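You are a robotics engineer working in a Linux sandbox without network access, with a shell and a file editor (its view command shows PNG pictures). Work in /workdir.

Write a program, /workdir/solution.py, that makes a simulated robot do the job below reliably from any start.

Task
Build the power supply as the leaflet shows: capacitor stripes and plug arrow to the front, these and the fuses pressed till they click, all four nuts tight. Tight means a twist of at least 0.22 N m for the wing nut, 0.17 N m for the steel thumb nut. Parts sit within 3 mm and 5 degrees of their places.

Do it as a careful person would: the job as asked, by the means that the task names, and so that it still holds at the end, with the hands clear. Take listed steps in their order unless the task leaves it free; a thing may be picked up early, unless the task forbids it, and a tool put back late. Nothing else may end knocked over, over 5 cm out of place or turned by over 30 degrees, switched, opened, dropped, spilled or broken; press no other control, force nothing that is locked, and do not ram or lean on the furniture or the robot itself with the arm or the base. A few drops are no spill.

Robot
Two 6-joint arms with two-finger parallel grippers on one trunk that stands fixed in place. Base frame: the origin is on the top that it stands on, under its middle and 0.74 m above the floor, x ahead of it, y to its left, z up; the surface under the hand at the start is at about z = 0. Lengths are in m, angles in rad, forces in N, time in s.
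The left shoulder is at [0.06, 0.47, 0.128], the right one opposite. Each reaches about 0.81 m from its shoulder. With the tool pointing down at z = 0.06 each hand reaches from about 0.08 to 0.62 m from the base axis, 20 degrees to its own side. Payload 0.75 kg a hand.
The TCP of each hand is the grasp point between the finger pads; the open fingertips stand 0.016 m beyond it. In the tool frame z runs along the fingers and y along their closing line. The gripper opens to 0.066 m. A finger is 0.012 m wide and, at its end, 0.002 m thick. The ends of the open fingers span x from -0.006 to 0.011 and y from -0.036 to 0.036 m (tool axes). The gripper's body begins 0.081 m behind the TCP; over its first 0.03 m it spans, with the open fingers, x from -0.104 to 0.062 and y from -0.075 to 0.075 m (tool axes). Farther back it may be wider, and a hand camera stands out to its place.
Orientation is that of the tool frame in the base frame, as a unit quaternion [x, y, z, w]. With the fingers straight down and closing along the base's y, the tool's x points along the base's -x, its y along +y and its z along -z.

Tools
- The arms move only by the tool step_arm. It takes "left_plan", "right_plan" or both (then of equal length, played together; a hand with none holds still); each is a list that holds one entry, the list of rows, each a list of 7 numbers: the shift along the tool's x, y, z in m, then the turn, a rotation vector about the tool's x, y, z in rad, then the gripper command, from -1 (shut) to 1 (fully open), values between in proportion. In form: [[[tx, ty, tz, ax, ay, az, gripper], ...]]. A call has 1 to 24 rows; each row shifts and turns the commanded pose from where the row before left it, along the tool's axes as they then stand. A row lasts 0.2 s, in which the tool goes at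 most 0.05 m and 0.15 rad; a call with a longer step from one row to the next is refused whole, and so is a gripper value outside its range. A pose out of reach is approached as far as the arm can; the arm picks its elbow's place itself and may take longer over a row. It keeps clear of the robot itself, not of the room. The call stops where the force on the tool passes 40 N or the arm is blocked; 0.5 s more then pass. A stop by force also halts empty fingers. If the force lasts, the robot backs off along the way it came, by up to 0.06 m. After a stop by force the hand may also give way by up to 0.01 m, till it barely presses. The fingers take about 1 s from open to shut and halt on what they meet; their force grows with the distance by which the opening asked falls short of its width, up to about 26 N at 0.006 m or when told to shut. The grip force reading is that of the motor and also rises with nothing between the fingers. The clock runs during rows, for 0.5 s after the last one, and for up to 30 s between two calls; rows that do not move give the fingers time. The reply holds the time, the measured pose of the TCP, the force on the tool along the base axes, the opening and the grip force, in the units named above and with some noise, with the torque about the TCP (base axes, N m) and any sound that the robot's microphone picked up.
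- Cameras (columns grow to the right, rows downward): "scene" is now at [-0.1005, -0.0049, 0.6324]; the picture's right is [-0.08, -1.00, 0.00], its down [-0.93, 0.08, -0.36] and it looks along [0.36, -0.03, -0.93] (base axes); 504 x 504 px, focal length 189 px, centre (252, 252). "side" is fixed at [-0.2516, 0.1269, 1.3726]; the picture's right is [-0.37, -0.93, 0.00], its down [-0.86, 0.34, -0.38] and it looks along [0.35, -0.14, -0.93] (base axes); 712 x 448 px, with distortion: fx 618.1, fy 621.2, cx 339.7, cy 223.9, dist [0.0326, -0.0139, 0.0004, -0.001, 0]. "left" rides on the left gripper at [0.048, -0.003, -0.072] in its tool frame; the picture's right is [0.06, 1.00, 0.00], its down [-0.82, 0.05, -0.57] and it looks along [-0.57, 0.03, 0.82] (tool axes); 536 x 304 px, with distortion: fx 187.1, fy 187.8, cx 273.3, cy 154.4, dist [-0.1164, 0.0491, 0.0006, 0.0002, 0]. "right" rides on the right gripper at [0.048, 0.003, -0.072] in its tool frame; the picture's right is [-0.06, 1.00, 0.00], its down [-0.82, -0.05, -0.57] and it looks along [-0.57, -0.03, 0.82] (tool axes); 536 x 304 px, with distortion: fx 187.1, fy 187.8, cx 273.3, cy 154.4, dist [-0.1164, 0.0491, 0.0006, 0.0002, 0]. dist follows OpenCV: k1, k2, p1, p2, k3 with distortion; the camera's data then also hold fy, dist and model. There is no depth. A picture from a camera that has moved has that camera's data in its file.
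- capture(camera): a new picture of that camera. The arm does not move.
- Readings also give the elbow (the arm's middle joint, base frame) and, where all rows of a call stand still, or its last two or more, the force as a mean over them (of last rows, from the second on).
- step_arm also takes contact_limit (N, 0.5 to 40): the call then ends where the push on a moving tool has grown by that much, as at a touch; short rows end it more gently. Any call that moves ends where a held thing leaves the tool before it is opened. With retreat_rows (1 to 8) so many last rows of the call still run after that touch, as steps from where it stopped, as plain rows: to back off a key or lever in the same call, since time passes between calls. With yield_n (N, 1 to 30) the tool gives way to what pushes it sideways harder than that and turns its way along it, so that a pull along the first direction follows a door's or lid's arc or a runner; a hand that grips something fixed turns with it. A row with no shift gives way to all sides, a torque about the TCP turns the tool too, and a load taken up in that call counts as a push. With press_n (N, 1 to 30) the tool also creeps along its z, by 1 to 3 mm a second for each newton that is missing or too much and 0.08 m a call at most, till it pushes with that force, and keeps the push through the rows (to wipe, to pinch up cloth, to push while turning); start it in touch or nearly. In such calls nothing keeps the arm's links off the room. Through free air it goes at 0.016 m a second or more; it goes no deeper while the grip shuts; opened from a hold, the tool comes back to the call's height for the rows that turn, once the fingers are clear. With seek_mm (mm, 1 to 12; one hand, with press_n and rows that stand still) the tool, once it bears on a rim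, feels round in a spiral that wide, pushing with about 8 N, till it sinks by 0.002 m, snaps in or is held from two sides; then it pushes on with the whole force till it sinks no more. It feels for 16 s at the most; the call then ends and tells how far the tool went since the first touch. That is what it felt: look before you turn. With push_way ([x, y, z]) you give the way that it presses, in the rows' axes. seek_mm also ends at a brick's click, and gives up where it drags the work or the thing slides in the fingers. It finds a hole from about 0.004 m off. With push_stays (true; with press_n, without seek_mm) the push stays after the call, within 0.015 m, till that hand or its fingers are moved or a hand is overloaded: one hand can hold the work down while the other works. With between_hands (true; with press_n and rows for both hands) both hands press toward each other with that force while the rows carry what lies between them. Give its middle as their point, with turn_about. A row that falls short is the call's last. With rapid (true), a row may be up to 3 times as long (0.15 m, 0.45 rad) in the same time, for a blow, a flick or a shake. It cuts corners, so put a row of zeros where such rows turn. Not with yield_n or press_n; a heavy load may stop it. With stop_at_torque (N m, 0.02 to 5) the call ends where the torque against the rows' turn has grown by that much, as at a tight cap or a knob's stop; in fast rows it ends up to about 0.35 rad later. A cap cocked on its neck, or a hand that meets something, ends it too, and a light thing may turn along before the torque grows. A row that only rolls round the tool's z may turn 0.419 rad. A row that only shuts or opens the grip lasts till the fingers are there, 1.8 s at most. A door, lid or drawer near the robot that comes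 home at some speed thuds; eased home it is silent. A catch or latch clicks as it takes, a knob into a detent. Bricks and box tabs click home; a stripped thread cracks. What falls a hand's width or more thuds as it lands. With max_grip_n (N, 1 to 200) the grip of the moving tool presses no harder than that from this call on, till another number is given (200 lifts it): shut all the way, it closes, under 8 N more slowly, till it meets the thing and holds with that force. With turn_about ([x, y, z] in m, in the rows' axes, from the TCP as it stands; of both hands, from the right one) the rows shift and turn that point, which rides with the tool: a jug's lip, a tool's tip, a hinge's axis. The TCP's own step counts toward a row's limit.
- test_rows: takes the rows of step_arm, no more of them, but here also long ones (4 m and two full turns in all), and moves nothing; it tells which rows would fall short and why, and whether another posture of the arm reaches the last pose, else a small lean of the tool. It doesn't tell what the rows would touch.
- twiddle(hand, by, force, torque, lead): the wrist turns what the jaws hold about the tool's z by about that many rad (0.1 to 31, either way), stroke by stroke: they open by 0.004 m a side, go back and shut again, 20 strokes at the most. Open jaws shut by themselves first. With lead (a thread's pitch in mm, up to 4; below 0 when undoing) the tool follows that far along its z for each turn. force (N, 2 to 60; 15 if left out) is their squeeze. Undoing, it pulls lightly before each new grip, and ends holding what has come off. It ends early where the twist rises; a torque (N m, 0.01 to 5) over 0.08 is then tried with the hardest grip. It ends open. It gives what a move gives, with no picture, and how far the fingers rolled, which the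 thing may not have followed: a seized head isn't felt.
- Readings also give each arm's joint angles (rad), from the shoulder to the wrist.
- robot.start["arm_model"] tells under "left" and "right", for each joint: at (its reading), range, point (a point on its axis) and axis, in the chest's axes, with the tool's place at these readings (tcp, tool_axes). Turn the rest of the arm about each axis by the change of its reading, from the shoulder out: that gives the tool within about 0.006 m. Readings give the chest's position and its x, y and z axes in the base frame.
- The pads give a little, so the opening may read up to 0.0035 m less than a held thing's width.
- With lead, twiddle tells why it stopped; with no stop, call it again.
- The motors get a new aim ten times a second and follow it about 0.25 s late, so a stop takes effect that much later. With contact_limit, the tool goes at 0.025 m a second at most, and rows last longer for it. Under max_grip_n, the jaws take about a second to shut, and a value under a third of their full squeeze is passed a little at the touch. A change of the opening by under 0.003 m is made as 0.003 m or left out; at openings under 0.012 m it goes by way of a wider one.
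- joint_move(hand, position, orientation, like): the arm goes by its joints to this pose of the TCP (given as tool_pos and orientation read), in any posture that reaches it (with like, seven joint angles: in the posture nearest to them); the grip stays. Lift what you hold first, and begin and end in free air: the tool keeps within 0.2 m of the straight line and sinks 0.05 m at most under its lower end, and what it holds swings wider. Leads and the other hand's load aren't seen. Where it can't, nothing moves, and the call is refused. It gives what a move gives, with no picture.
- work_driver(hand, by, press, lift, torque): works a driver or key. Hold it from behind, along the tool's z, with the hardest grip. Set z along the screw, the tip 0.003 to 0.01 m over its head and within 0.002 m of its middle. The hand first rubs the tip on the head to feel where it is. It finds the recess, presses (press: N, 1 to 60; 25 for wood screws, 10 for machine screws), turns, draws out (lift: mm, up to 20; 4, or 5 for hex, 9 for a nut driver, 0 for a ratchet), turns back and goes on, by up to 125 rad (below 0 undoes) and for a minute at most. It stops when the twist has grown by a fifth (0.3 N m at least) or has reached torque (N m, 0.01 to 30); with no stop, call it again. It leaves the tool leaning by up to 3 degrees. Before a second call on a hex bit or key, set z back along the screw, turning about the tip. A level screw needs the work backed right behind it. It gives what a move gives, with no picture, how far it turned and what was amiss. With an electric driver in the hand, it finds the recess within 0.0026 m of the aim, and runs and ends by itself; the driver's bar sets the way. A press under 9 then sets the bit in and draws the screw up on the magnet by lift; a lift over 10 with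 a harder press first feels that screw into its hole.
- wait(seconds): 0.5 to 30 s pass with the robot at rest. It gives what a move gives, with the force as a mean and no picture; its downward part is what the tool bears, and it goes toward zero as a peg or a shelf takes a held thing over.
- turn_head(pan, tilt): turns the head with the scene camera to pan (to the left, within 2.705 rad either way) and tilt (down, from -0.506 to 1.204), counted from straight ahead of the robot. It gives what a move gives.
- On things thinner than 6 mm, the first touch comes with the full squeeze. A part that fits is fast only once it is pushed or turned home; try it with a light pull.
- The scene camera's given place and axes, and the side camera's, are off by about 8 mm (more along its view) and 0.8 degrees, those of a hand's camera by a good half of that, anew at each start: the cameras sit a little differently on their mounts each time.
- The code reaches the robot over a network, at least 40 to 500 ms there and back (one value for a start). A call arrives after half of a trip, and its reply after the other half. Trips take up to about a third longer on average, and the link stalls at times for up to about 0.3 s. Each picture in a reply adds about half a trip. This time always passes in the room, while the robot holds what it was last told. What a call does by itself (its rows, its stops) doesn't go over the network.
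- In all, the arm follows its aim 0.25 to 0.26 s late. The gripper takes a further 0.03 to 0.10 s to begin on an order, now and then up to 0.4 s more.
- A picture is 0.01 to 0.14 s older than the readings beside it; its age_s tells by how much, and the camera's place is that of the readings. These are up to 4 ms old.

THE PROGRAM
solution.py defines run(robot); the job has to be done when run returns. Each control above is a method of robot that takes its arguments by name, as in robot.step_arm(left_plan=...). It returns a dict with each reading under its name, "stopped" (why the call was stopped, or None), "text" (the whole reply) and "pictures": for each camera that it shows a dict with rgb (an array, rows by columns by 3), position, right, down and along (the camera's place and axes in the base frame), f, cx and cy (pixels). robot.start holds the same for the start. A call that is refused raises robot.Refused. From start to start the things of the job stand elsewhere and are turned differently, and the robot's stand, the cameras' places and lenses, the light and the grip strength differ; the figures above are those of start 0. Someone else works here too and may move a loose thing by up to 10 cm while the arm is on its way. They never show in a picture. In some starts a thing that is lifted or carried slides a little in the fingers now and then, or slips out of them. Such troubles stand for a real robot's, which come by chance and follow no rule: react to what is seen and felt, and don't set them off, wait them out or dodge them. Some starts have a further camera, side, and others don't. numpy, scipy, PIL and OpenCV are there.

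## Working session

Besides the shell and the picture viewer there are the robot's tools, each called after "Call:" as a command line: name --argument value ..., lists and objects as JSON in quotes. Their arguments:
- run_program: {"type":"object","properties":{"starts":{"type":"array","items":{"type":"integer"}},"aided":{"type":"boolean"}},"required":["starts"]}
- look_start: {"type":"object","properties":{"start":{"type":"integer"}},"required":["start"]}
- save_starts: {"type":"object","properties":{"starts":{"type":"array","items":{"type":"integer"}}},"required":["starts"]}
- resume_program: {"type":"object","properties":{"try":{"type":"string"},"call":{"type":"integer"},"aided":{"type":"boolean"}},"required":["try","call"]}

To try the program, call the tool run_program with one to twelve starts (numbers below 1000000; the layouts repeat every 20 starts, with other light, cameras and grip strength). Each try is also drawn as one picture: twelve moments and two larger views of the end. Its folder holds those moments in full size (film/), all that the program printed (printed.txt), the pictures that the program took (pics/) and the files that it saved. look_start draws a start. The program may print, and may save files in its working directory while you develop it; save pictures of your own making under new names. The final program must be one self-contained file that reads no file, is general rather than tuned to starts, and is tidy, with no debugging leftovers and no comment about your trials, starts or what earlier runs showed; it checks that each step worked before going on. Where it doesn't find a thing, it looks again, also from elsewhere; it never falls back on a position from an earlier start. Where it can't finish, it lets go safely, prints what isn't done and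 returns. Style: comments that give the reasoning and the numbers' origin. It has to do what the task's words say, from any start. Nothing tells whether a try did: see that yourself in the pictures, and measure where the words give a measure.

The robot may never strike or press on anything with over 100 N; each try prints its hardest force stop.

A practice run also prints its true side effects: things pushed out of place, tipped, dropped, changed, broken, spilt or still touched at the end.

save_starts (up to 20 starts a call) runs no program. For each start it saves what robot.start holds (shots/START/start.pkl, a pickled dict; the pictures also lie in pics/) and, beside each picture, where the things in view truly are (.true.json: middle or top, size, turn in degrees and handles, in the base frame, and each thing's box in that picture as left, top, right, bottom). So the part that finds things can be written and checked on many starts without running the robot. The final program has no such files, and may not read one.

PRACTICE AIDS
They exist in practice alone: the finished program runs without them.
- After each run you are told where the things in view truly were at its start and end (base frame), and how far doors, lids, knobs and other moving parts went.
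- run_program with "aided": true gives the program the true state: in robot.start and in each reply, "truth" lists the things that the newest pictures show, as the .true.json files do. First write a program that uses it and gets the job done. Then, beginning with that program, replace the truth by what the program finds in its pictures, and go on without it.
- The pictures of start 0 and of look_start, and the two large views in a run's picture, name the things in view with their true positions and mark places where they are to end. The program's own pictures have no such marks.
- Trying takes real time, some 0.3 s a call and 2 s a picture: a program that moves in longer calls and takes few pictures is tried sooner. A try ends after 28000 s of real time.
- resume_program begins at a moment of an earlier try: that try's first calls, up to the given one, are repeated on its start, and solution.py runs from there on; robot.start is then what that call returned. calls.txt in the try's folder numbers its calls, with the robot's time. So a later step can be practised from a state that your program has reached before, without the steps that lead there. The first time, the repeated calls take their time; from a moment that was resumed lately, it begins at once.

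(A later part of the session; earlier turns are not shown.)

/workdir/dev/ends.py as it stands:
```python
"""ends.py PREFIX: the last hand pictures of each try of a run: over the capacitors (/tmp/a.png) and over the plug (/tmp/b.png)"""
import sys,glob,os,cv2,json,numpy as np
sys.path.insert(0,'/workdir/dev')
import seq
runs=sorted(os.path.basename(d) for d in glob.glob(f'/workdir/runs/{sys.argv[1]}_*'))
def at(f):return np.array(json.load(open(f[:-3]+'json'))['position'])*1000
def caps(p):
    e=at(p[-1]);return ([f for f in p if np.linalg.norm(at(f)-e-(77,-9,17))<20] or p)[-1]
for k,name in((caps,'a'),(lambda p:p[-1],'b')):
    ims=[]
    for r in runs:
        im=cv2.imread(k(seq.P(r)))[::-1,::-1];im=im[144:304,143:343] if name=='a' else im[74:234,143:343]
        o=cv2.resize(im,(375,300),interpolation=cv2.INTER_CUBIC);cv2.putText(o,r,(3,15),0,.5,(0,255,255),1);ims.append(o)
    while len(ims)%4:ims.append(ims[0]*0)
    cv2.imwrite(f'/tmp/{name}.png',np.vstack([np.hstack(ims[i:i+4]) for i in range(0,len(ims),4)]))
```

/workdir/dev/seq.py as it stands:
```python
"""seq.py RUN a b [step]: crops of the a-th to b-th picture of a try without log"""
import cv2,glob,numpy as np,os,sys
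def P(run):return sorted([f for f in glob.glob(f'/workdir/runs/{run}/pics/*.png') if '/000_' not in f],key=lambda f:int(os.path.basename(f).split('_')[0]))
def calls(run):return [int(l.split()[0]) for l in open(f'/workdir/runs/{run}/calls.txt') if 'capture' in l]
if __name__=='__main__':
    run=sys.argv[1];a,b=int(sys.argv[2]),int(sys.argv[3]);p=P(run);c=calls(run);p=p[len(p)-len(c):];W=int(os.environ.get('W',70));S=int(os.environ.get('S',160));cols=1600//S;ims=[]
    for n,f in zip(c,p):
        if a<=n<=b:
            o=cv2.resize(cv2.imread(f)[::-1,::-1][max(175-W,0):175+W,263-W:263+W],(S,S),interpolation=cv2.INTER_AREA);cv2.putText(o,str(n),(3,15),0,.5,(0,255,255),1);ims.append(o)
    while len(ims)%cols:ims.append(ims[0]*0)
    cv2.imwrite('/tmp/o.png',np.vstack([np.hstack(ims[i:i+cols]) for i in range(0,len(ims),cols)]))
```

View /tmp/o162.png

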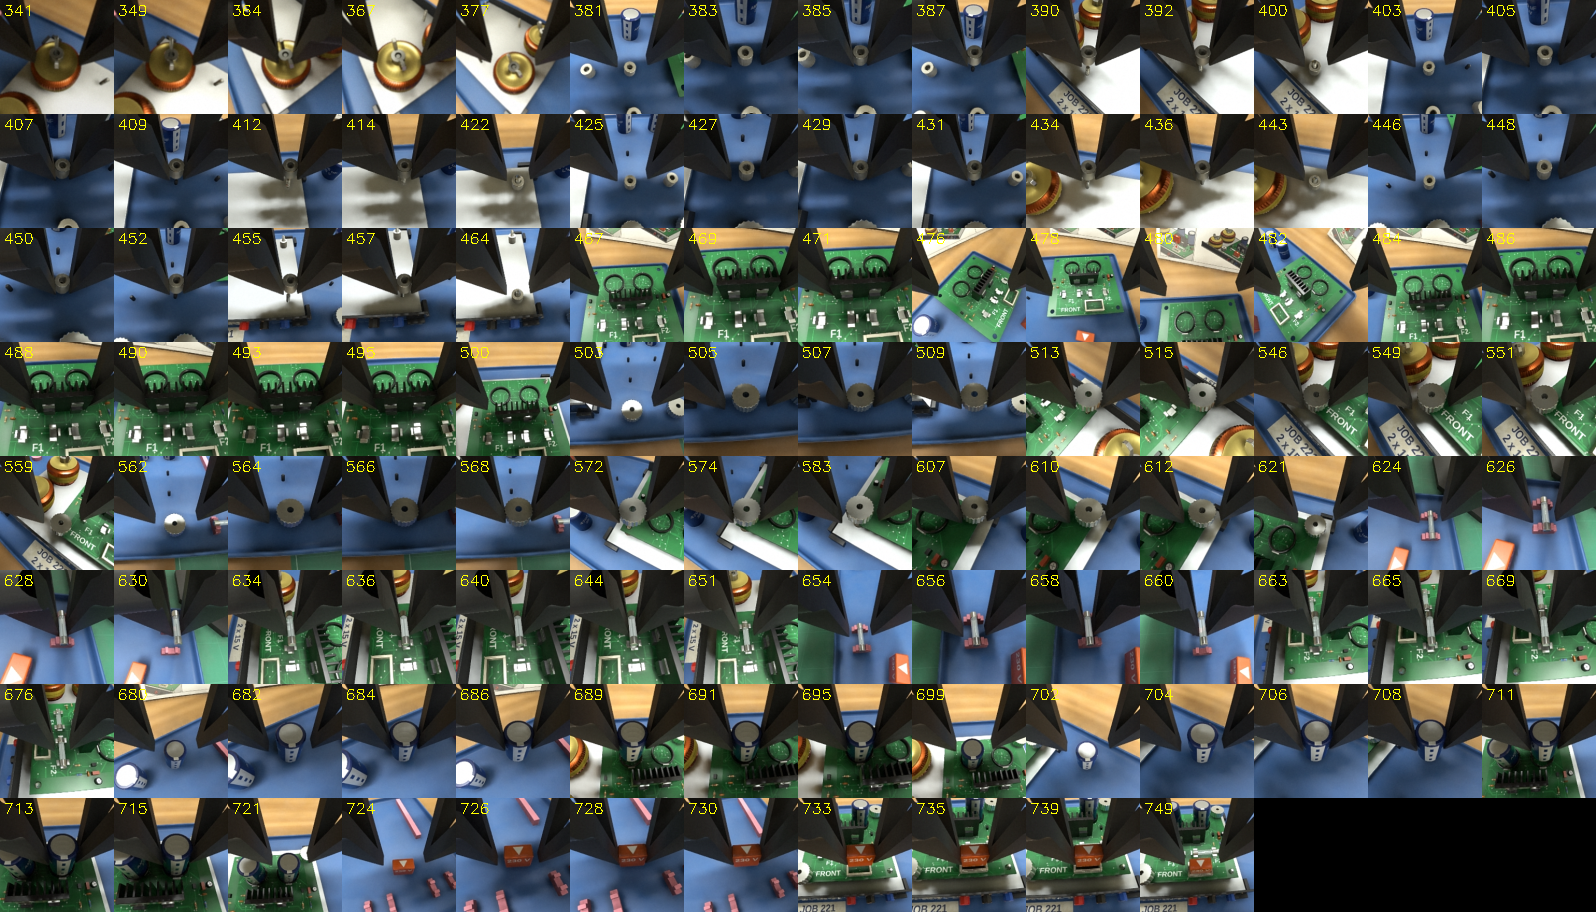

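View /tmp/o171.png

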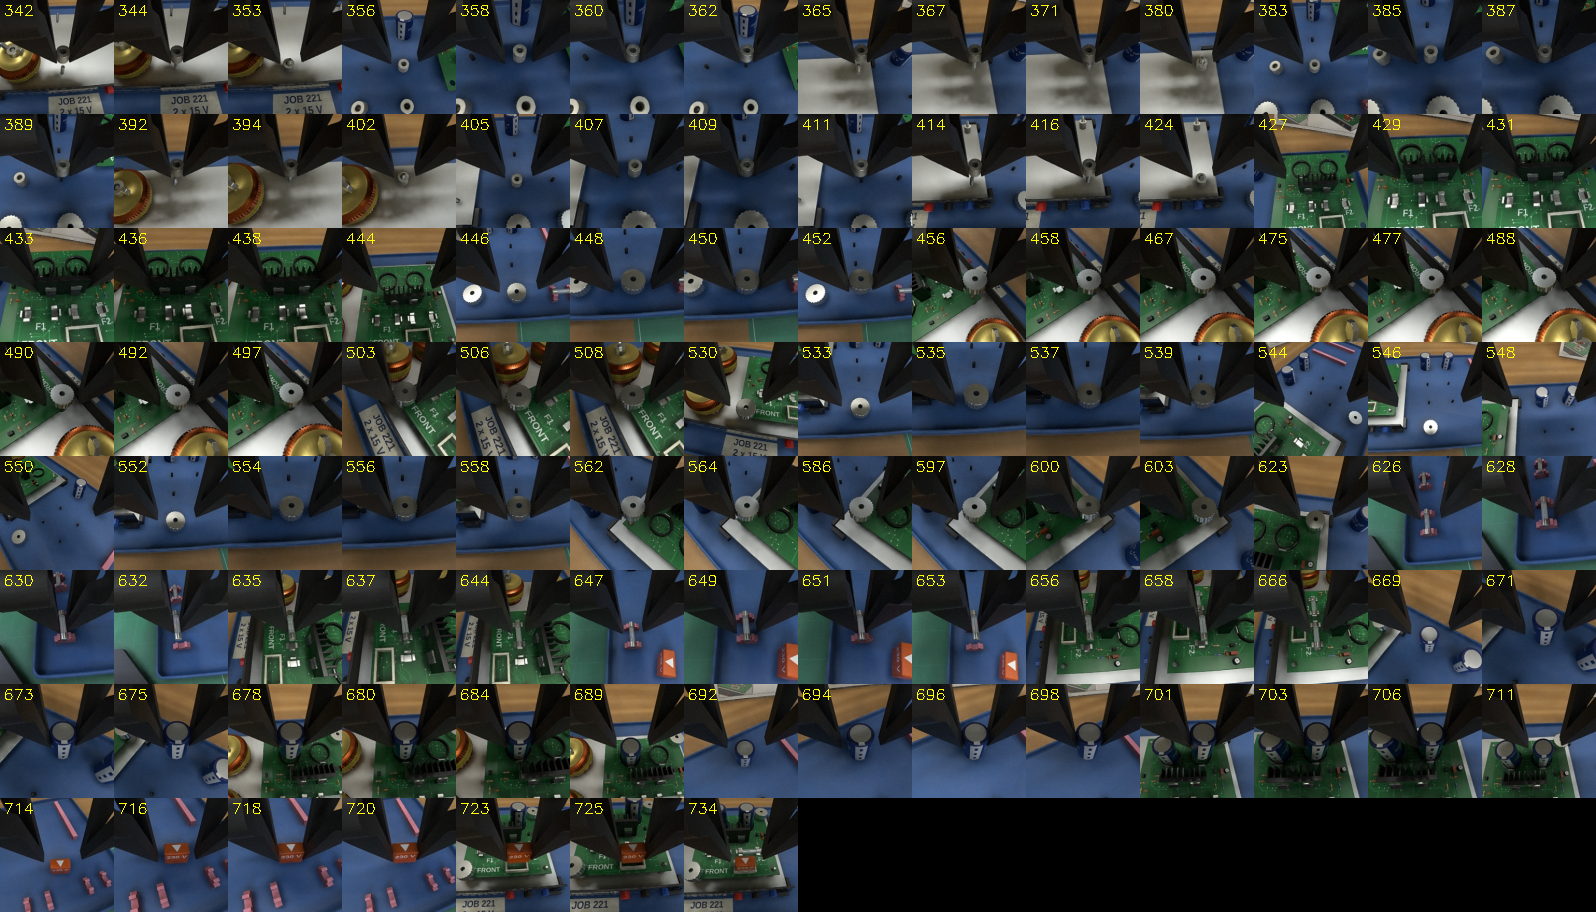

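Call:
run_program --starts '[163,164,165,166,167,168,169,170,172,173,174,175]'

```text
start 163: the program ran to its end; ended at 1293 s after 730 calls; force stops 0; side effects: none; picture: runs/049_start163/film.png
truly, at the start (base frame, m): red rubber pad middle [0.327, 0.235, 0.016], turned -90.0 degrees; ring transformer middle [0.203, 0.24, 0.019], turned -90.0 degrees; clamp disc middle [0.32, 0.323, 0.016], turned -90.0 degrees; red rubber pad middle [0.327, 0.153, 0.016], turned -90.0 degrees; ring transformer middle [0.203, 0.153, 0.019], turned -90.0 degrees; clamp disc middle [0.21, 0.323, 0.016], turned -90.0 degrees; white spacer middle [0.28, -0.175, 0.012], turned -90.0 degrees; white spacer middle [0.235, -0.175, 0.012], turned -90.0 degrees; white spacer middle [0.28, -0.223, 0.012], turned -90.0 degrees; white spacer middle [0.235, -0.223, 0.012], turned -90.0 degrees; regulator board middle [0.307, -0.33, 0.031], turned -90.0 degrees; wing nut middle [0.268, 0.277, 0.014], turned -78.0 degrees; wing nut middle [0.268, 0.195, 0.014], turned -103.0 degrees; steel thumb nut middle [0.185, -0.173, 0.012], turned -90.0 degrees; steel thumb nut middle [0.185, -0.227, 0.012], turned -90.0 degrees; blue capacitor middle [0.337, -0.173, 0.025], turned -55.0 degrees
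truly, at the end (base frame, m): red rubber pad middle [0.229, 0.057, 0.015], turned -91.0 degrees; ring transformer middle [0.302, 0.056, 0.031], turned -91.0 degrees; clamp disc middle [0.229, 0.057, 0.046], turned -90.0 degrees; red rubber pad middle [0.302, 0.056, 0.015], turned -91.0 degrees; ring transformer middle [0.23, 0.057, 0.031], turned -91.0 degrees; clamp disc middle [0.302, 0.056, 0.046], turned -91.0 degrees; white spacer middle [0.319, -0.001, 0.021], turned -59.0 degrees; white spacer middle [0.213, -0.107, 0.021], turned -86.0 degrees; white spacer middle [0.213, -0.001, 0.021], turned -124.0 degrees; white spacer middle [0.319, -0.107, 0.021], turned -91.0 degrees; regulator board middle [0.265, -0.054, 0.044], turned -90.0 degrees; wing nut middle [0.302, 0.057, 0.056], turned 62.0 degrees; wing nut middle [0.228, 0.057, 0.056], turned -120.0 degrees; steel thumb nut middle [0.319, -0.107, 0.037], turned 105.0 degrees; steel thumb nut middle [0.213, -0.001, 0.037], turned 113.0 degrees; blue capacitor middle [0.295, -0.032, 0.05], turned -90.0 degrees
Trying again: the hand was stopped in row 3 (left hand): the held thing left the tool; the commanded pose is now the measured one
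The power supply is built.

start 164: the program ran to its end; ended at 1072 s after 702 calls; force stops 0; side effects: none; picture: runs/049_start164/film.png
truly, at the start (base frame, m): red rubber pad middle [0.327, 0.235, 0.016], turned -90.0 degrees; ring transformer middle [0.203, 0.24, 0.019], turned -90.0 degrees; clamp disc middle [0.32, 0.323, 0.016], turned -90.0 degrees; red rubber pad middle [0.327, 0.153, 0.016], turned -90.0 degrees; ring transformer middle [0.203, 0.153, 0.019], turned -90.0 degrees; clamp disc middle [0.21, 0.323, 0.016], turned -90.0 degrees; white spacer middle [0.28, -0.175, 0.012], turned -90.0 degrees; white spacer middle [0.235, -0.175, 0.012], turned -90.0 degrees; white spacer middle [0.28, -0.223, 0.012], turned -90.0 degrees; white spacer middle [0.235, -0.223, 0.012], turned -90.0 degrees; regulator board middle [0.307, -0.33, 0.031], turned -90.0 degrees; wing nut middle [0.268, 0.277, 0.014], turned -78.0 degrees; wing nut middle [0.268, 0.195, 0.014], turned -103.0 degrees; steel thumb nut middle [0.185, -0.173, 0.012], turned -90.0 degrees; steel thumb nut middle [0.185, -0.227, 0.012], turned -90.0 degrees; blue capacitor middle [0.337, -0.173, 0.025], turned -55.0 degrees
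truly, at the end (base frame, m): red rubber pad middle [0.229, 0.056, 0.015], turned -90.0 degrees; ring transformer middle [0.301, 0.057, 0.031], turned -90.0 degrees; clamp disc middle [0.229, 0.057, 0.046], turned -90.0 degrees; red rubber pad middle [0.302, 0.056, 0.015], turned -90.0 degrees; ring transformer middle [0.229, 0.055, 0.031], turned -90.0 degrees; clamp disc middle [0.302, 0.057, 0.046], turned -120.0 degrees; white spacer middle [0.213, -0.002, 0.021], turned -89.0 degrees; white spacer middle [0.319, -0.001, 0.021], turned -75.0 degrees; white spacer middle [0.319, -0.107, 0.021], turned -107.0 degrees; white spacer middle [0.213, -0.107, 0.021], turned -90.0 degrees; regulator board middle [0.267, -0.054, 0.044], turned -90.0 degrees; wing nut middle [0.302, 0.057, 0.056], turned 69.0 degrees; wing nut middle [0.228, 0.056, 0.056], turned -111.0 degrees; steel thumb nut middle [0.213, -0.002, 0.037], turned 122.0 degrees; steel thumb nut middle [0.319, -0.107, 0.037], turned 93.0 degrees; blue capacitor middle [0.297, -0.032, 0.05], turned -90.0 degrees
The power supply is built.

start 165: the program ran to its end; ended at 1169 s after 729 calls; force stops 0; side effects: none; picture: runs/049_start165/film.png
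truly, at the start (base frame, m): red rubber pad middle [0.327, 0.235, 0.016], turned -90.0 degrees; ring transformer middle [0.203, 0.24, 0.019], turned -90.0 degrees; clamp disc middle [0.32, 0.323, 0.016], turned -90.0 degrees; red rubber pad middle [0.327, 0.153, 0.016], turned -90.0 degrees; ring transformer middle [0.203, 0.153, 0.019], turned -90.0 degrees; clamp disc middle [0.21, 0.323, 0.016], turned -90.0 degrees; white spacer middle [0.28, -0.175, 0.012], turned -90.0 degrees; white spacer middle [0.235, -0.175, 0.012], turned -90.0 degrees; white spacer middle [0.28, -0.223, 0.012], turned -90.0 degrees; white spacer middle [0.235, -0.223, 0.012], turned -90.0 degrees; regulator board middle [0.307, -0.33, 0.031], turned -90.0 degrees; wing nut middle [0.268, 0.277, 0.014], turned -78.0 degrees; wing nut middle [0.268, 0.195, 0.014], turned -103.0 degrees; steel thumb nut middle [0.185, -0.173, 0.012], turned -90.0 degrees; steel thumb nut middle [0.185, -0.227, 0.012], turned -90.0 degrees; blue capacitor middle [0.337, -0.173, 0.025], turned -55.0 degrees
truly, at the end (base frame, m): red rubber pad middle [0.229, 0.057, 0.015], turned -90.0 degrees; ring transformer middle [0.302, 0.057, 0.031], turned -90.0 degrees; clamp disc middle [0.229, 0.057, 0.046], turned -90.0 degrees; red rubber pad middle [0.302, 0.056, 0.015], turned -89.0 degrees; ring transformer middle [0.229, 0.056, 0.031], turned -89.0 degrees; clamp disc middle [0.302, 0.056, 0.046], turned -105.0 degrees; white spacer middle [0.319, -0.001, 0.021], turned -75.0 degrees; white spacer middle [0.319, -0.107, 0.021], turned -90.0 degrees; white spacer middle [0.213, -0.107, 0.021], turned -90.0 degrees; white spacer middle [0.213, -0.002, 0.021], turned -105.0 degrees; regulator board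 middle [0.266, -0.055, 0.044], turned -90.0 degrees; wing nut middle [0.302, 0.057, 0.056], turned 85.0 degrees; wing nut middle [0.228, 0.056, 0.056], turned -111.0 degrees; steel thumb nut middle [0.319, -0.107, 0.037], turned 95.0 degrees; steel thumb nut middle [0.213, -0.002, 0.037], turned 113.0 degrees; blue capacitor middle [0.296, -0.077, 0.05], turned -90.0 degrees
Trying again: the wing nut is no longer where it was
The power supply is built.

start 166: the program ran to its end; ended at 1208 s after 699 calls; force stops 0; side effects: none; picture: runs/049_start166/film.png
truly, at the start (base frame, m): red rubber pad middle [0.327, 0.235, 0.016], turned -90.0 degrees; ring transformer middle [0.203, 0.24, 0.019], turned -90.0 degrees; clamp disc middle [0.32, 0.323, 0.016], turned -90.0 degrees; red rubber pad middle [0.327, 0.153, 0.016], turned -90.0 degrees; ring transformer middle [0.203, 0.153, 0.019], turned -90.0 degrees; clamp disc middle [0.21, 0.323, 0.016], turned -90.0 degrees; white spacer middle [0.28, -0.175, 0.012], turned -90.0 degrees; white spacer middle [0.235, -0.175, 0.012], turned -90.0 degrees; white spacer middle [0.28, -0.223, 0.012], turned -90.0 degrees; white spacer middle [0.235, -0.223, 0.012], turned -90.0 degrees; regulator board middle [0.307, -0.33, 0.031], turned -90.0 degrees; wing nut middle [0.268, 0.277, 0.014], turned -78.0 degrees; wing nut middle [0.268, 0.195, 0.014], turned -103.0 degrees; steel thumb nut middle [0.185, -0.173, 0.012], turned -90.0 degrees; steel thumb nut middle [0.185, -0.227, 0.012], turned -90.0 degrees; blue capacitor middle [0.337, -0.173, 0.025], turned -55.0 degrees
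truly, at the end (base frame, m): red rubber pad middle [0.229, 0.057, 0.015], turned -89.0 degrees; ring transformer middle [0.303, 0.056, 0.031], turned -89.0 degrees; clamp disc middle [0.23, 0.057, 0.046], turned -89.0 degrees; red rubber pad middle [0.303, 0.056, 0.015], turned -89.0 degrees; ring transformer middle [0.229, 0.056, 0.031], turned -89.0 degrees; clamp disc middle [0.303, 0.056, 0.046], turned -89.0 degrees; white spacer middle [0.213, -0.107, 0.021], turned -89.0 degrees; white spacer middle [0.319, -0.001, 0.021], turned -74.0 degrees; white spacer middle [0.213, -0.001, 0.021], turned -84.0 degrees; white spacer middle [0.319, -0.107, 0.021], turned -89.0 degrees; regulator board middle [0.267, -0.054, 0.044], turned -90.0 degrees; wing nut middle [0.303, 0.056, 0.056], turned 86.0 degrees; wing nut middle [0.229, 0.056, 0.056], turned -116.0 degrees; steel thumb nut middle [0.319, -0.108, 0.037], turned 66.0 degrees; steel thumb nut middle [0.213, -0.002, 0.037], turned 118.0 degrees; blue capacitor middle [0.297, -0.032, 0.05], turned -90.0 degrees
The power supply is built.

start 167: the program ran to its end; ended at 1039 s after 706 calls; force stops 0; side effects: none; picture: runs/049_start167/film.png
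truly, at the start (base frame, m): red rubber pad middle [0.327, 0.235, 0.016], turned -90.0 degrees; ring transformer middle [0.203, 0.24, 0.019], turned -90.0 degrees; clamp disc middle [0.32, 0.323, 0.016], turned -90.0 degrees; red rubber pad middle [0.327, 0.153, 0.016], turned -90.0 degrees; ring transformer middle [0.203, 0.153, 0.019], turned -90.0 degrees; clamp disc middle [0.21, 0.323, 0.016], turned -90.0 degrees; white spacer middle [0.28, -0.175, 0.012], turned -90.0 degrees; white spacer middle [0.235, -0.175, 0.012], turned -90.0 degrees; white spacer middle [0.28, -0.223, 0.012], turned -90.0 degrees; white spacer middle [0.235, -0.223, 0.012], turned -90.0 degrees; regulator board middle [0.307, -0.33, 0.031], turned -90.0 degrees; wing nut middle [0.268, 0.277, 0.014], turned -78.0 degrees; wing nut middle [0.268, 0.195, 0.014], turned -103.0 degrees; steel thumb nut middle [0.185, -0.173, 0.012], turned -90.0 degrees; steel thumb nut middle [0.185, -0.227, 0.012], turned -90.0 degrees; blue capacitor middle [0.337, -0.173, 0.025], turned -55.0 degrees
truly, at the end (base frame, m): red rubber pad middle [0.303, 0.056, 0.015], turned -90.0 degrees; ring transformer middle [0.303, 0.056, 0.031], turned -91.0 degrees; clamp disc middle [0.229, 0.057, 0.046], turned -92.0 degrees; red rubber pad middle [0.229, 0.055, 0.015], turned -91.0 degrees; ring transformer middle [0.23, 0.056, 0.031], turned -90.0 degrees; clamp disc middle [0.302, 0.057, 0.046], turned -90.0 degrees; white spacer middle [0.213, -0.002, 0.021], turned -106.0 degrees; white spacer middle [0.319, -0.001, 0.021], turned -117.0 degrees; white spacer middle [0.319, -0.107, 0.021], turned -91.0 degrees; white spacer middle [0.213, -0.108, 0.021], turned -91.0 degrees; regulator board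 middle [0.267, -0.054, 0.044], turned -90.0 degrees; wing nut middle [0.303, 0.057, 0.056], turned 86.0 degrees; wing nut middle [0.229, 0.056, 0.056], turned -149.0 degrees; steel thumb nut middle [0.319, -0.107, 0.037], turned 120.0 degrees; steel thumb nut middle [0.213, -0.002, 0.037], turned 135.0 degrees; blue capacitor middle [0.297, -0.076, 0.05], turned -90.0 degrees
Trying again: the hand was stopped in row 1 (right hand): the held thing left the tool; the commanded pose is now the measured one
The power supply is built.

start 168: the program ran to its end; ended at 1087 s after 705 calls; force stops 0; side effects: none; picture: runs/049_start168/film.png
truly, at the start (base frame, m): red rubber pad middle [0.327, 0.235, 0.016], turned -90.0 degrees; ring transformer middle [0.203, 0.24, 0.019], turned -90.0 degrees; clamp disc middle [0.32, 0.323, 0.016], turned -90.0 degrees; red rubber pad middle [0.327, 0.153, 0.016], turned -90.0 degrees; ring transformer middle [0.203, 0.153, 0.019], turned -90.0 degrees; clamp disc middle [0.21, 0.323, 0.016], turned -90.0 degrees; white spacer middle [0.28, -0.175, 0.012], turned -90.0 degrees; white spacer middle [0.235, -0.175, 0.012], turned -90.0 degrees; white spacer middle [0.28, -0.223, 0.012], turned -90.0 degrees; white spacer middle [0.235, -0.223, 0.012], turned -90.0 degrees; regulator board middle [0.307, -0.33, 0.031], turned -90.0 degrees; wing nut middle [0.268, 0.277, 0.014], turned -78.0 degrees; wing nut middle [0.268, 0.195, 0.014], turned -103.0 degrees; steel thumb nut middle [0.185, -0.173, 0.012], turned -90.0 degrees; steel thumb nut middle [0.185, -0.227, 0.012], turned -90.0 degrees; blue capacitor middle [0.337, -0.173, 0.025], turned -55.0 degrees
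truly, at the end (base frame, m): red rubber pad middle [0.228, 0.056, 0.015], turned -91.0 degrees; ring transformer middle [0.302, 0.056, 0.031], turned -106.0 degrees; clamp disc middle [0.229, 0.057, 0.046], turned -91.0 degrees; red rubber pad middle [0.302, 0.056, 0.015], turned -91.0 degrees; ring transformer middle [0.228, 0.057, 0.031], turned -91.0 degrees; clamp disc middle [0.302, 0.057, 0.046], turned -91.0 degrees; white spacer middle [0.212, -0.002, 0.021], turned -91.0 degrees; white spacer middle [0.212, -0.108, 0.021], turned -91.0 degrees; white spacer middle [0.318, -0.108, 0.021], turned -91.0 degrees; white spacer middle [0.319, -0.002, 0.021], turned -91.0 degrees; regulator board middle [0.266, -0.056, 0.044], turned -90.0 degrees; wing nut middle [0.302, 0.056, 0.056], turned 63.0 degrees; wing nut middle [0.228, 0.056, 0.056], turned -120.0 degrees; steel thumb nut middle [0.318, -0.108, 0.037], turned 100.0 degrees; steel thumb nut middle [0.212, -0.002, 0.037], turned 114.0 degrees; blue capacitor middle [0.296, -0.078, 0.05], turned -90.0 degrees
Trying again: the transformer is no longer where it was
The power supply is built.

start 169: the program ran to its end; ended at 1153 s after 671 calls; force stops 0; side effects: none; picture: runs/049_start169/film.png
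truly, at the start (base frame, m): red rubber pad middle [0.327, 0.235, 0.016], turned -90.0 degrees; ring transformer middle [0.203, 0.24, 0.019], turned -90.0 degrees; clamp disc middle [0.32, 0.323, 0.016], turned -90.0 degrees; red rubber pad middle [0.327, 0.153, 0.016], turned -90.0 degrees; ring transformer middle [0.203, 0.153, 0.019], turned -90.0 degrees; clamp disc middle [0.21, 0.323, 0.016], turned -90.0 degrees; white spacer middle [0.28, -0.175, 0.012], turned -90.0 degrees; white spacer middle [0.235, -0.175, 0.012], turned -90.0 degrees; white spacer middle [0.28, -0.223, 0.012], turned -90.0 degrees; white spacer middle [0.235, -0.223, 0.012], turned -90.0 degrees; regulator board middle [0.307, -0.33, 0.031], turned -90.0 degrees; wing nut middle [0.268, 0.277, 0.014], turned -78.0 degrees; wing nut middle [0.268, 0.195, 0.014], turned -103.0 degrees; steel thumb nut middle [0.185, -0.173, 0.012], turned -90.0 degrees; steel thumb nut middle [0.185, -0.227, 0.012], turned -90.0 degrees; blue capacitor middle [0.337, -0.173, 0.025], turned -55.0 degrees
truly, at the end (base frame, m): red rubber pad middle [0.303, 0.056, 0.015], turned -90.0 degrees; ring transformer middle [0.228, 0.056, 0.031], turned -90.0 degrees; clamp disc middle [0.228, 0.056, 0.046], turned -90.0 degrees; red rubber pad middle [0.228, 0.056, 0.015], turned -90.0 degrees; ring transformer middle [0.303, 0.055, 0.031], turned -90.0 degrees; clamp disc middle [0.302, 0.056, 0.046], turned -60.0 degrees; white spacer middle [0.319, -0.108, 0.021], turned -90.0 degrees; white spacer middle [0.213, -0.002, 0.021], turned -105.0 degrees; white spacer middle [0.319, -0.002, 0.021], turned -135.0 degrees; white spacer middle [0.212, -0.108, 0.021], turned -90.0 degrees; regulator board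 middle [0.266, -0.054, 0.044], turned -90.0 degrees; wing nut middle [0.303, 0.056, 0.056], turned 79.0 degrees; wing nut middle [0.229, 0.056, 0.056], turned -127.0 degrees; steel thumb nut middle [0.213, -0.002, 0.037], turned 115.0 degrees; steel thumb nut middle [0.319, -0.108, 0.037], turned 98.0 degrees; blue capacitor middle [0.296, -0.077, 0.05], turned -90.0 degrees
The power supply is built.

start 170: the program ran to its end; ended at 1069 s after 707 calls; force stops 0; side effects: none; picture: runs/049_start170/film.png
truly, at the start (base frame, m): red rubber pad middle [0.327, 0.235, 0.016], turned -90.0 degrees; ring transformer middle [0.203, 0.24, 0.019], turned -90.0 degrees; clamp disc middle [0.32, 0.323, 0.016], turned -90.0 degrees; red rubber pad middle [0.327, 0.153, 0.016], turned -90.0 degrees; ring transformer middle [0.203, 0.153, 0.019], turned -90.0 degrees; clamp disc middle [0.21, 0.323, 0.016], turned -90.0 degrees; white spacer middle [0.28, -0.175, 0.012], turned -90.0 degrees; white spacer middle [0.235, -0.175, 0.012], turned -90.0 degrees; white spacer middle [0.28, -0.223, 0.012], turned -90.0 degrees; white spacer middle [0.235, -0.223, 0.012], turned -90.0 degrees; regulator board middle [0.307, -0.33, 0.031], turned -90.0 degrees; wing nut middle [0.268, 0.277, 0.014], turned -78.0 degrees; wing nut middle [0.268, 0.195, 0.014], turned -103.0 degrees; steel thumb nut middle [0.185, -0.173, 0.012], turned -90.0 degrees; steel thumb nut middle [0.185, -0.227, 0.012], turned -90.0 degrees; blue capacitor middle [0.337, -0.173, 0.025], turned -55.0 degrees
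truly, at the end (base frame, m): red rubber pad middle [0.229, 0.056, 0.015], turned -90.0 degrees; ring transformer middle [0.302, 0.057, 0.031], turned -90.0 degrees; clamp disc middle [0.301, 0.057, 0.046], turned -90.0 degrees; red rubber pad middle [0.302, 0.056, 0.015], turned -90.0 degrees; ring transformer middle [0.229, 0.056, 0.031], turned -90.0 degrees; clamp disc middle [0.229, 0.056, 0.046], turned -135.0 degrees; white spacer middle [0.318, -0.002, 0.021], turned -75.0 degrees; white spacer middle [0.212, -0.107, 0.021], turned -89.0 degrees; white spacer middle [0.212, -0.001, 0.021], turned -105.0 degrees; white spacer middle [0.318, -0.107, 0.021], turned -90.0 degrees; regulator board middle [0.266, -0.054, 0.044], turned -90.0 degrees; wing nut middle [0.302, 0.056, 0.056], turned 67.0 degrees; wing nut middle [0.228, 0.057, 0.056], turned -110.0 degrees; steel thumb nut middle [0.212, -0.001, 0.037], turned 117.0 degrees; steel thumb nut middle [0.318, -0.108, 0.037], turned 100.0 degrees; blue capacitor middle [0.296, -0.076, 0.05], turned -90.0 degrees
The power supply is built.

start 172: the program ran to its end; ended at 1086 s after 689 calls; force stops 0; side effects: none; picture: runs/049_start172/film.png
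truly, at the start (base frame, m): red rubber pad middle [0.327, 0.235, 0.016], turned -90.0 degrees; ring transformer middle [0.203, 0.24, 0.019], turned -90.0 degrees; clamp disc middle [0.32, 0.323, 0.016], turned -90.0 degrees; red rubber pad middle [0.327, 0.153, 0.016], turned -90.0 degrees; ring transformer middle [0.203, 0.153, 0.019], turned -90.0 degrees; clamp disc middle [0.21, 0.323, 0.016], turned -90.0 degrees; white spacer middle [0.28, -0.175, 0.012], turned -90.0 degrees; white spacer middle [0.235, -0.175, 0.012], turned -90.0 degrees; white spacer middle [0.28, -0.223, 0.012], turned -90.0 degrees; white spacer middle [0.235, -0.223, 0.012], turned -90.0 degrees; regulator board middle [0.307, -0.33, 0.031], turned -90.0 degrees; wing nut middle [0.268, 0.277, 0.014], turned -78.0 degrees; wing nut middle [0.268, 0.195, 0.014], turned -103.0 degrees; steel thumb nut middle [0.185, -0.173, 0.012], turned -90.0 degrees; steel thumb nut middle [0.185, -0.227, 0.012], turned -90.0 degrees; blue capacitor middle [0.337, -0.173, 0.025], turned -55.0 degrees
truly, at the end (base frame, m): red rubber pad middle [0.229, 0.057, 0.015], turned -90.0 degrees; ring transformer middle [0.23, 0.056, 0.031], turned -90.0 degrees; clamp disc middle [0.229, 0.057, 0.046], turned -89.0 degrees; red rubber pad middle [0.303, 0.056, 0.015], turned -90.0 degrees; ring transformer middle [0.303, 0.057, 0.031], turned -86.0 degrees; clamp disc middle [0.302, 0.056, 0.046], turned -90.0 degrees; white spacer middle [0.212, -0.108, 0.021], turned -89.0 degrees; white spacer middle [0.213, -0.001, 0.021], turned -109.0 degrees; white spacer middle [0.318, -0.107, 0.021], turned -89.0 degrees; white spacer middle [0.319, -0.002, 0.021], turned -90.0 degrees; regulator board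 middle [0.266, -0.054, 0.044], turned -90.0 degrees; wing nut middle [0.303, 0.056, 0.056], turned 80.0 degrees; wing nut middle [0.229, 0.057, 0.056], turned -113.0 degrees; steel thumb nut middle [0.318, -0.108, 0.037], turned 103.0 degrees; steel thumb nut middle [0.213, -0.001, 0.037], turned 112.0 degrees; blue capacitor middle [0.296, -0.076, 0.05], turned -90.0 degrees
The power supply is built.

start 173: the program ran to its end; ended at 1051 s after 699 calls; force stops 0; side effects: none; picture: runs/049_start173/film.png
truly, at the start (base frame, m): red rubber pad middle [0.327, 0.235, 0.016], turned -90.0 degrees; ring transformer middle [0.203, 0.24, 0.019], turned -90.0 degrees; clamp disc middle [0.32, 0.323, 0.016], turned -90.0 degrees; red rubber pad middle [0.327, 0.153, 0.016], turned -90.0 degrees; ring transformer middle [0.203, 0.153, 0.019], turned -90.0 degrees; clamp disc middle [0.21, 0.323, 0.016], turned -90.0 degrees; white spacer middle [0.28, -0.175, 0.012], turned -90.0 degrees; white spacer middle [0.235, -0.175, 0.012], turned -90.0 degrees; white spacer middle [0.28, -0.223, 0.012], turned -90.0 degrees; white spacer middle [0.235, -0.223, 0.012], turned -90.0 degrees; regulator board middle [0.307, -0.33, 0.031], turned -90.0 degrees; wing nut middle [0.268, 0.277, 0.014], turned -78.0 degrees; wing nut middle [0.268, 0.195, 0.014], turned -103.0 degrees; steel thumb nut middle [0.185, -0.173, 0.012], turned -90.0 degrees; steel thumb nut middle [0.185, -0.227, 0.012], turned -90.0 degrees; blue capacitor middle [0.337, -0.173, 0.025], turned -55.0 degrees
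truly, at the end (base frame, m): red rubber pad middle [0.302, 0.056, 0.015], turned -90.0 degrees; ring transformer middle [0.229, 0.056, 0.031], turned -91.0 degrees; clamp disc middle [0.229, 0.056, 0.046], turned -91.0 degrees; red rubber pad middle [0.23, 0.056, 0.015], turned -90.0 degrees; ring transformer middle [0.302, 0.055, 0.031], turned -92.0 degrees; clamp disc middle [0.302, 0.056, 0.046], turned -89.0 degrees; white spacer middle [0.319, -0.001, 0.021], turned -120.0 degrees; white spacer middle [0.213, -0.108, 0.021], turned -85.0 degrees; white spacer middle [0.213, -0.002, 0.021], turned -105.0 degrees; white spacer middle [0.318, -0.107, 0.021], turned -90.0 degrees; regulator board middle [0.266, -0.055, 0.044], turned -90.0 degrees; wing nut middle [0.303, 0.056, 0.056], turned 83.0 degrees; wing nut middle [0.229, 0.056, 0.056], turned -111.0 degrees; steel thumb nut middle [0.319, -0.108, 0.037], turned 101.0 degrees; steel thumb nut middle [0.213, -0.002, 0.037], turned 117.0 degrees; blue capacitor middle [0.296, -0.077, 0.05], turned -90.0 degrees
The power supply is built.

start 174: the program ran to its end; ended at 1273 s after 722 calls; force stops 0; side effects: none; picture: runs/049_start174/film.png
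truly, at the start (base frame, m): red rubber pad middle [0.327, 0.235, 0.016], turned -90.0 degrees; ring transformer middle [0.203, 0.24, 0.019], turned -90.0 degrees; clamp disc middle [0.32, 0.323, 0.016], turned -90.0 degrees; red rubber pad middle [0.327, 0.153, 0.016], turned -90.0 degrees; ring transformer middle [0.203, 0.153, 0.019], turned -90.0 degrees; clamp disc middle [0.21, 0.323, 0.016], turned -90.0 degrees; white spacer middle [0.28, -0.175, 0.012], turned -90.0 degrees; white spacer middle [0.235, -0.175, 0.012], turned -90.0 degrees; white spacer middle [0.28, -0.223, 0.012], turned -90.0 degrees; white spacer middle [0.235, -0.223, 0.012], turned -90.0 degrees; regulator board middle [0.307, -0.33, 0.031], turned -90.0 degrees; wing nut middle [0.268, 0.277, 0.014], turned -78.0 degrees; wing nut middle [0.268, 0.195, 0.014], turned -103.0 degrees; steel thumb nut middle [0.185, -0.173, 0.012], turned -90.0 degrees; steel thumb nut middle [0.185, -0.227, 0.012], turned -90.0 degrees; blue capacitor middle [0.337, -0.173, 0.025], turned -55.0 degrees
truly, at the end (base frame, m): red rubber pad middle [0.228, 0.057, 0.015], turned -101.0 degrees; ring transformer middle [0.228, 0.057, 0.031], turned -91.0 degrees; clamp disc middle [0.229, 0.057, 0.046], turned -90.0 degrees; red rubber pad middle [0.302, 0.057, 0.015], turned -90.0 degrees; ring transformer middle [0.302, 0.056, 0.031], turned -90.0 degrees; clamp disc middle [0.302, 0.057, 0.046], turned -90.0 degrees; white spacer middle [0.319, -0.002, 0.021], turned -75.0 degrees; white spacer middle [0.213, -0.002, 0.021], turned -105.0 degrees; white spacer middle [0.212, -0.108, 0.021], turned -90.0 degrees; white spacer middle [0.319, -0.107, 0.021], turned -107.0 degrees; regulator board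 middle [0.266, -0.055, 0.044], turned -90.0 degrees; wing nut middle [0.302, 0.056, 0.056], turned 82.0 degrees; wing nut middle [0.228, 0.056, 0.056], turned -113.0 degrees; steel thumb nut middle [0.212, -0.002, 0.037], turned 121.0 degrees; steel thumb nut middle [0.319, -0.107, 0.037], turned 102.0 degrees; blue capacitor middle [0.295, -0.033, 0.05], turned -90.0 degrees
The power supply is built.

start 175: the program ran to its end; ended at 1013 s after 683 calls; force stops 0; side effects: none; picture: runs/049_start175/film.png
truly, at the start (base frame, m): red rubber pad middle [0.327, 0.235, 0.016], turned -90.0 degrees; ring transformer middle [0.203, 0.24, 0.019], turned -90.0 degrees; clamp disc middle [0.32, 0.323, 0.016], turned -90.0 degrees; red rubber pad middle [0.327, 0.153, 0.016], turned -90.0 degrees; ring transformer middle [0.203, 0.153, 0.019], turned -90.0 degrees; clamp disc middle [0.21, 0.323, 0.016], turned -90.0 degrees; white spacer middle [0.28, -0.175, 0.012], turned -90.0 degrees; white spacer middle [0.235, -0.175, 0.012], turned -90.0 degrees; white spacer middle [0.28, -0.223, 0.012], turned -90.0 degrees; white spacer middle [0.235, -0.223, 0.012], turned -90.0 degrees; regulator board middle [0.307, -0.33, 0.031], turned -90.0 degrees; wing nut middle [0.268, 0.277, 0.014], turned -78.0 degrees; wing nut middle [0.268, 0.195, 0.014], turned -103.0 degrees; steel thumb nut middle [0.185, -0.173, 0.012], turned -90.0 degrees; steel thumb nut middle [0.185, -0.227, 0.012], turned -90.0 degrees; blue capacitor middle [0.337, -0.173, 0.025], turned -55.0 degrees
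truly, at the end (base frame, m): red rubber pad middle [0.302, 0.057, 0.015], turned -90.0 degrees; ring transformer middle [0.302, 0.057, 0.031], turned -89.0 degrees; clamp disc middle [0.229, 0.057, 0.046], turned -90.0 degrees; red rubber pad middle [0.229, 0.057, 0.015], turned -90.0 degrees; ring transformer middle [0.229, 0.057, 0.031], turned -89.0 degrees; clamp disc middle [0.301, 0.057, 0.046], turned -90.0 degrees; white spacer middle [0.319, -0.001, 0.021], turned -119.0 degrees; white spacer middle [0.212, -0.002, 0.021], turned -89.0 degrees; white spacer middle [0.212, -0.107, 0.021], turned -89.0 degrees; white spacer middle [0.318, -0.107, 0.021], turned -90.0 degrees; regulator board middle [0.266, -0.054, 0.044], turned -90.0 degrees; wing nut middle [0.302, 0.056, 0.056], turned 80.0 degrees; wing nut middle [0.228, 0.056, 0.056], turned -117.0 degrees; steel thumb nut middle [0.318, -0.108, 0.037], turned 102.0 degrees; steel thumb nut middle [0.212, -0.002, 0.037], turned 119.0 degrees; blue capacitor middle [0.296, -0.076, 0.05], turned -90.0 degrees
The power supply is built.
```

```bash
cd /workdir && cmp solution.py keep/solution_045.py && cmp solution.py runs/049_start175/solution.py && ls runs/049_start175/pics | wc -l && python3 dev/ends.py 049
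```

```text
378
```

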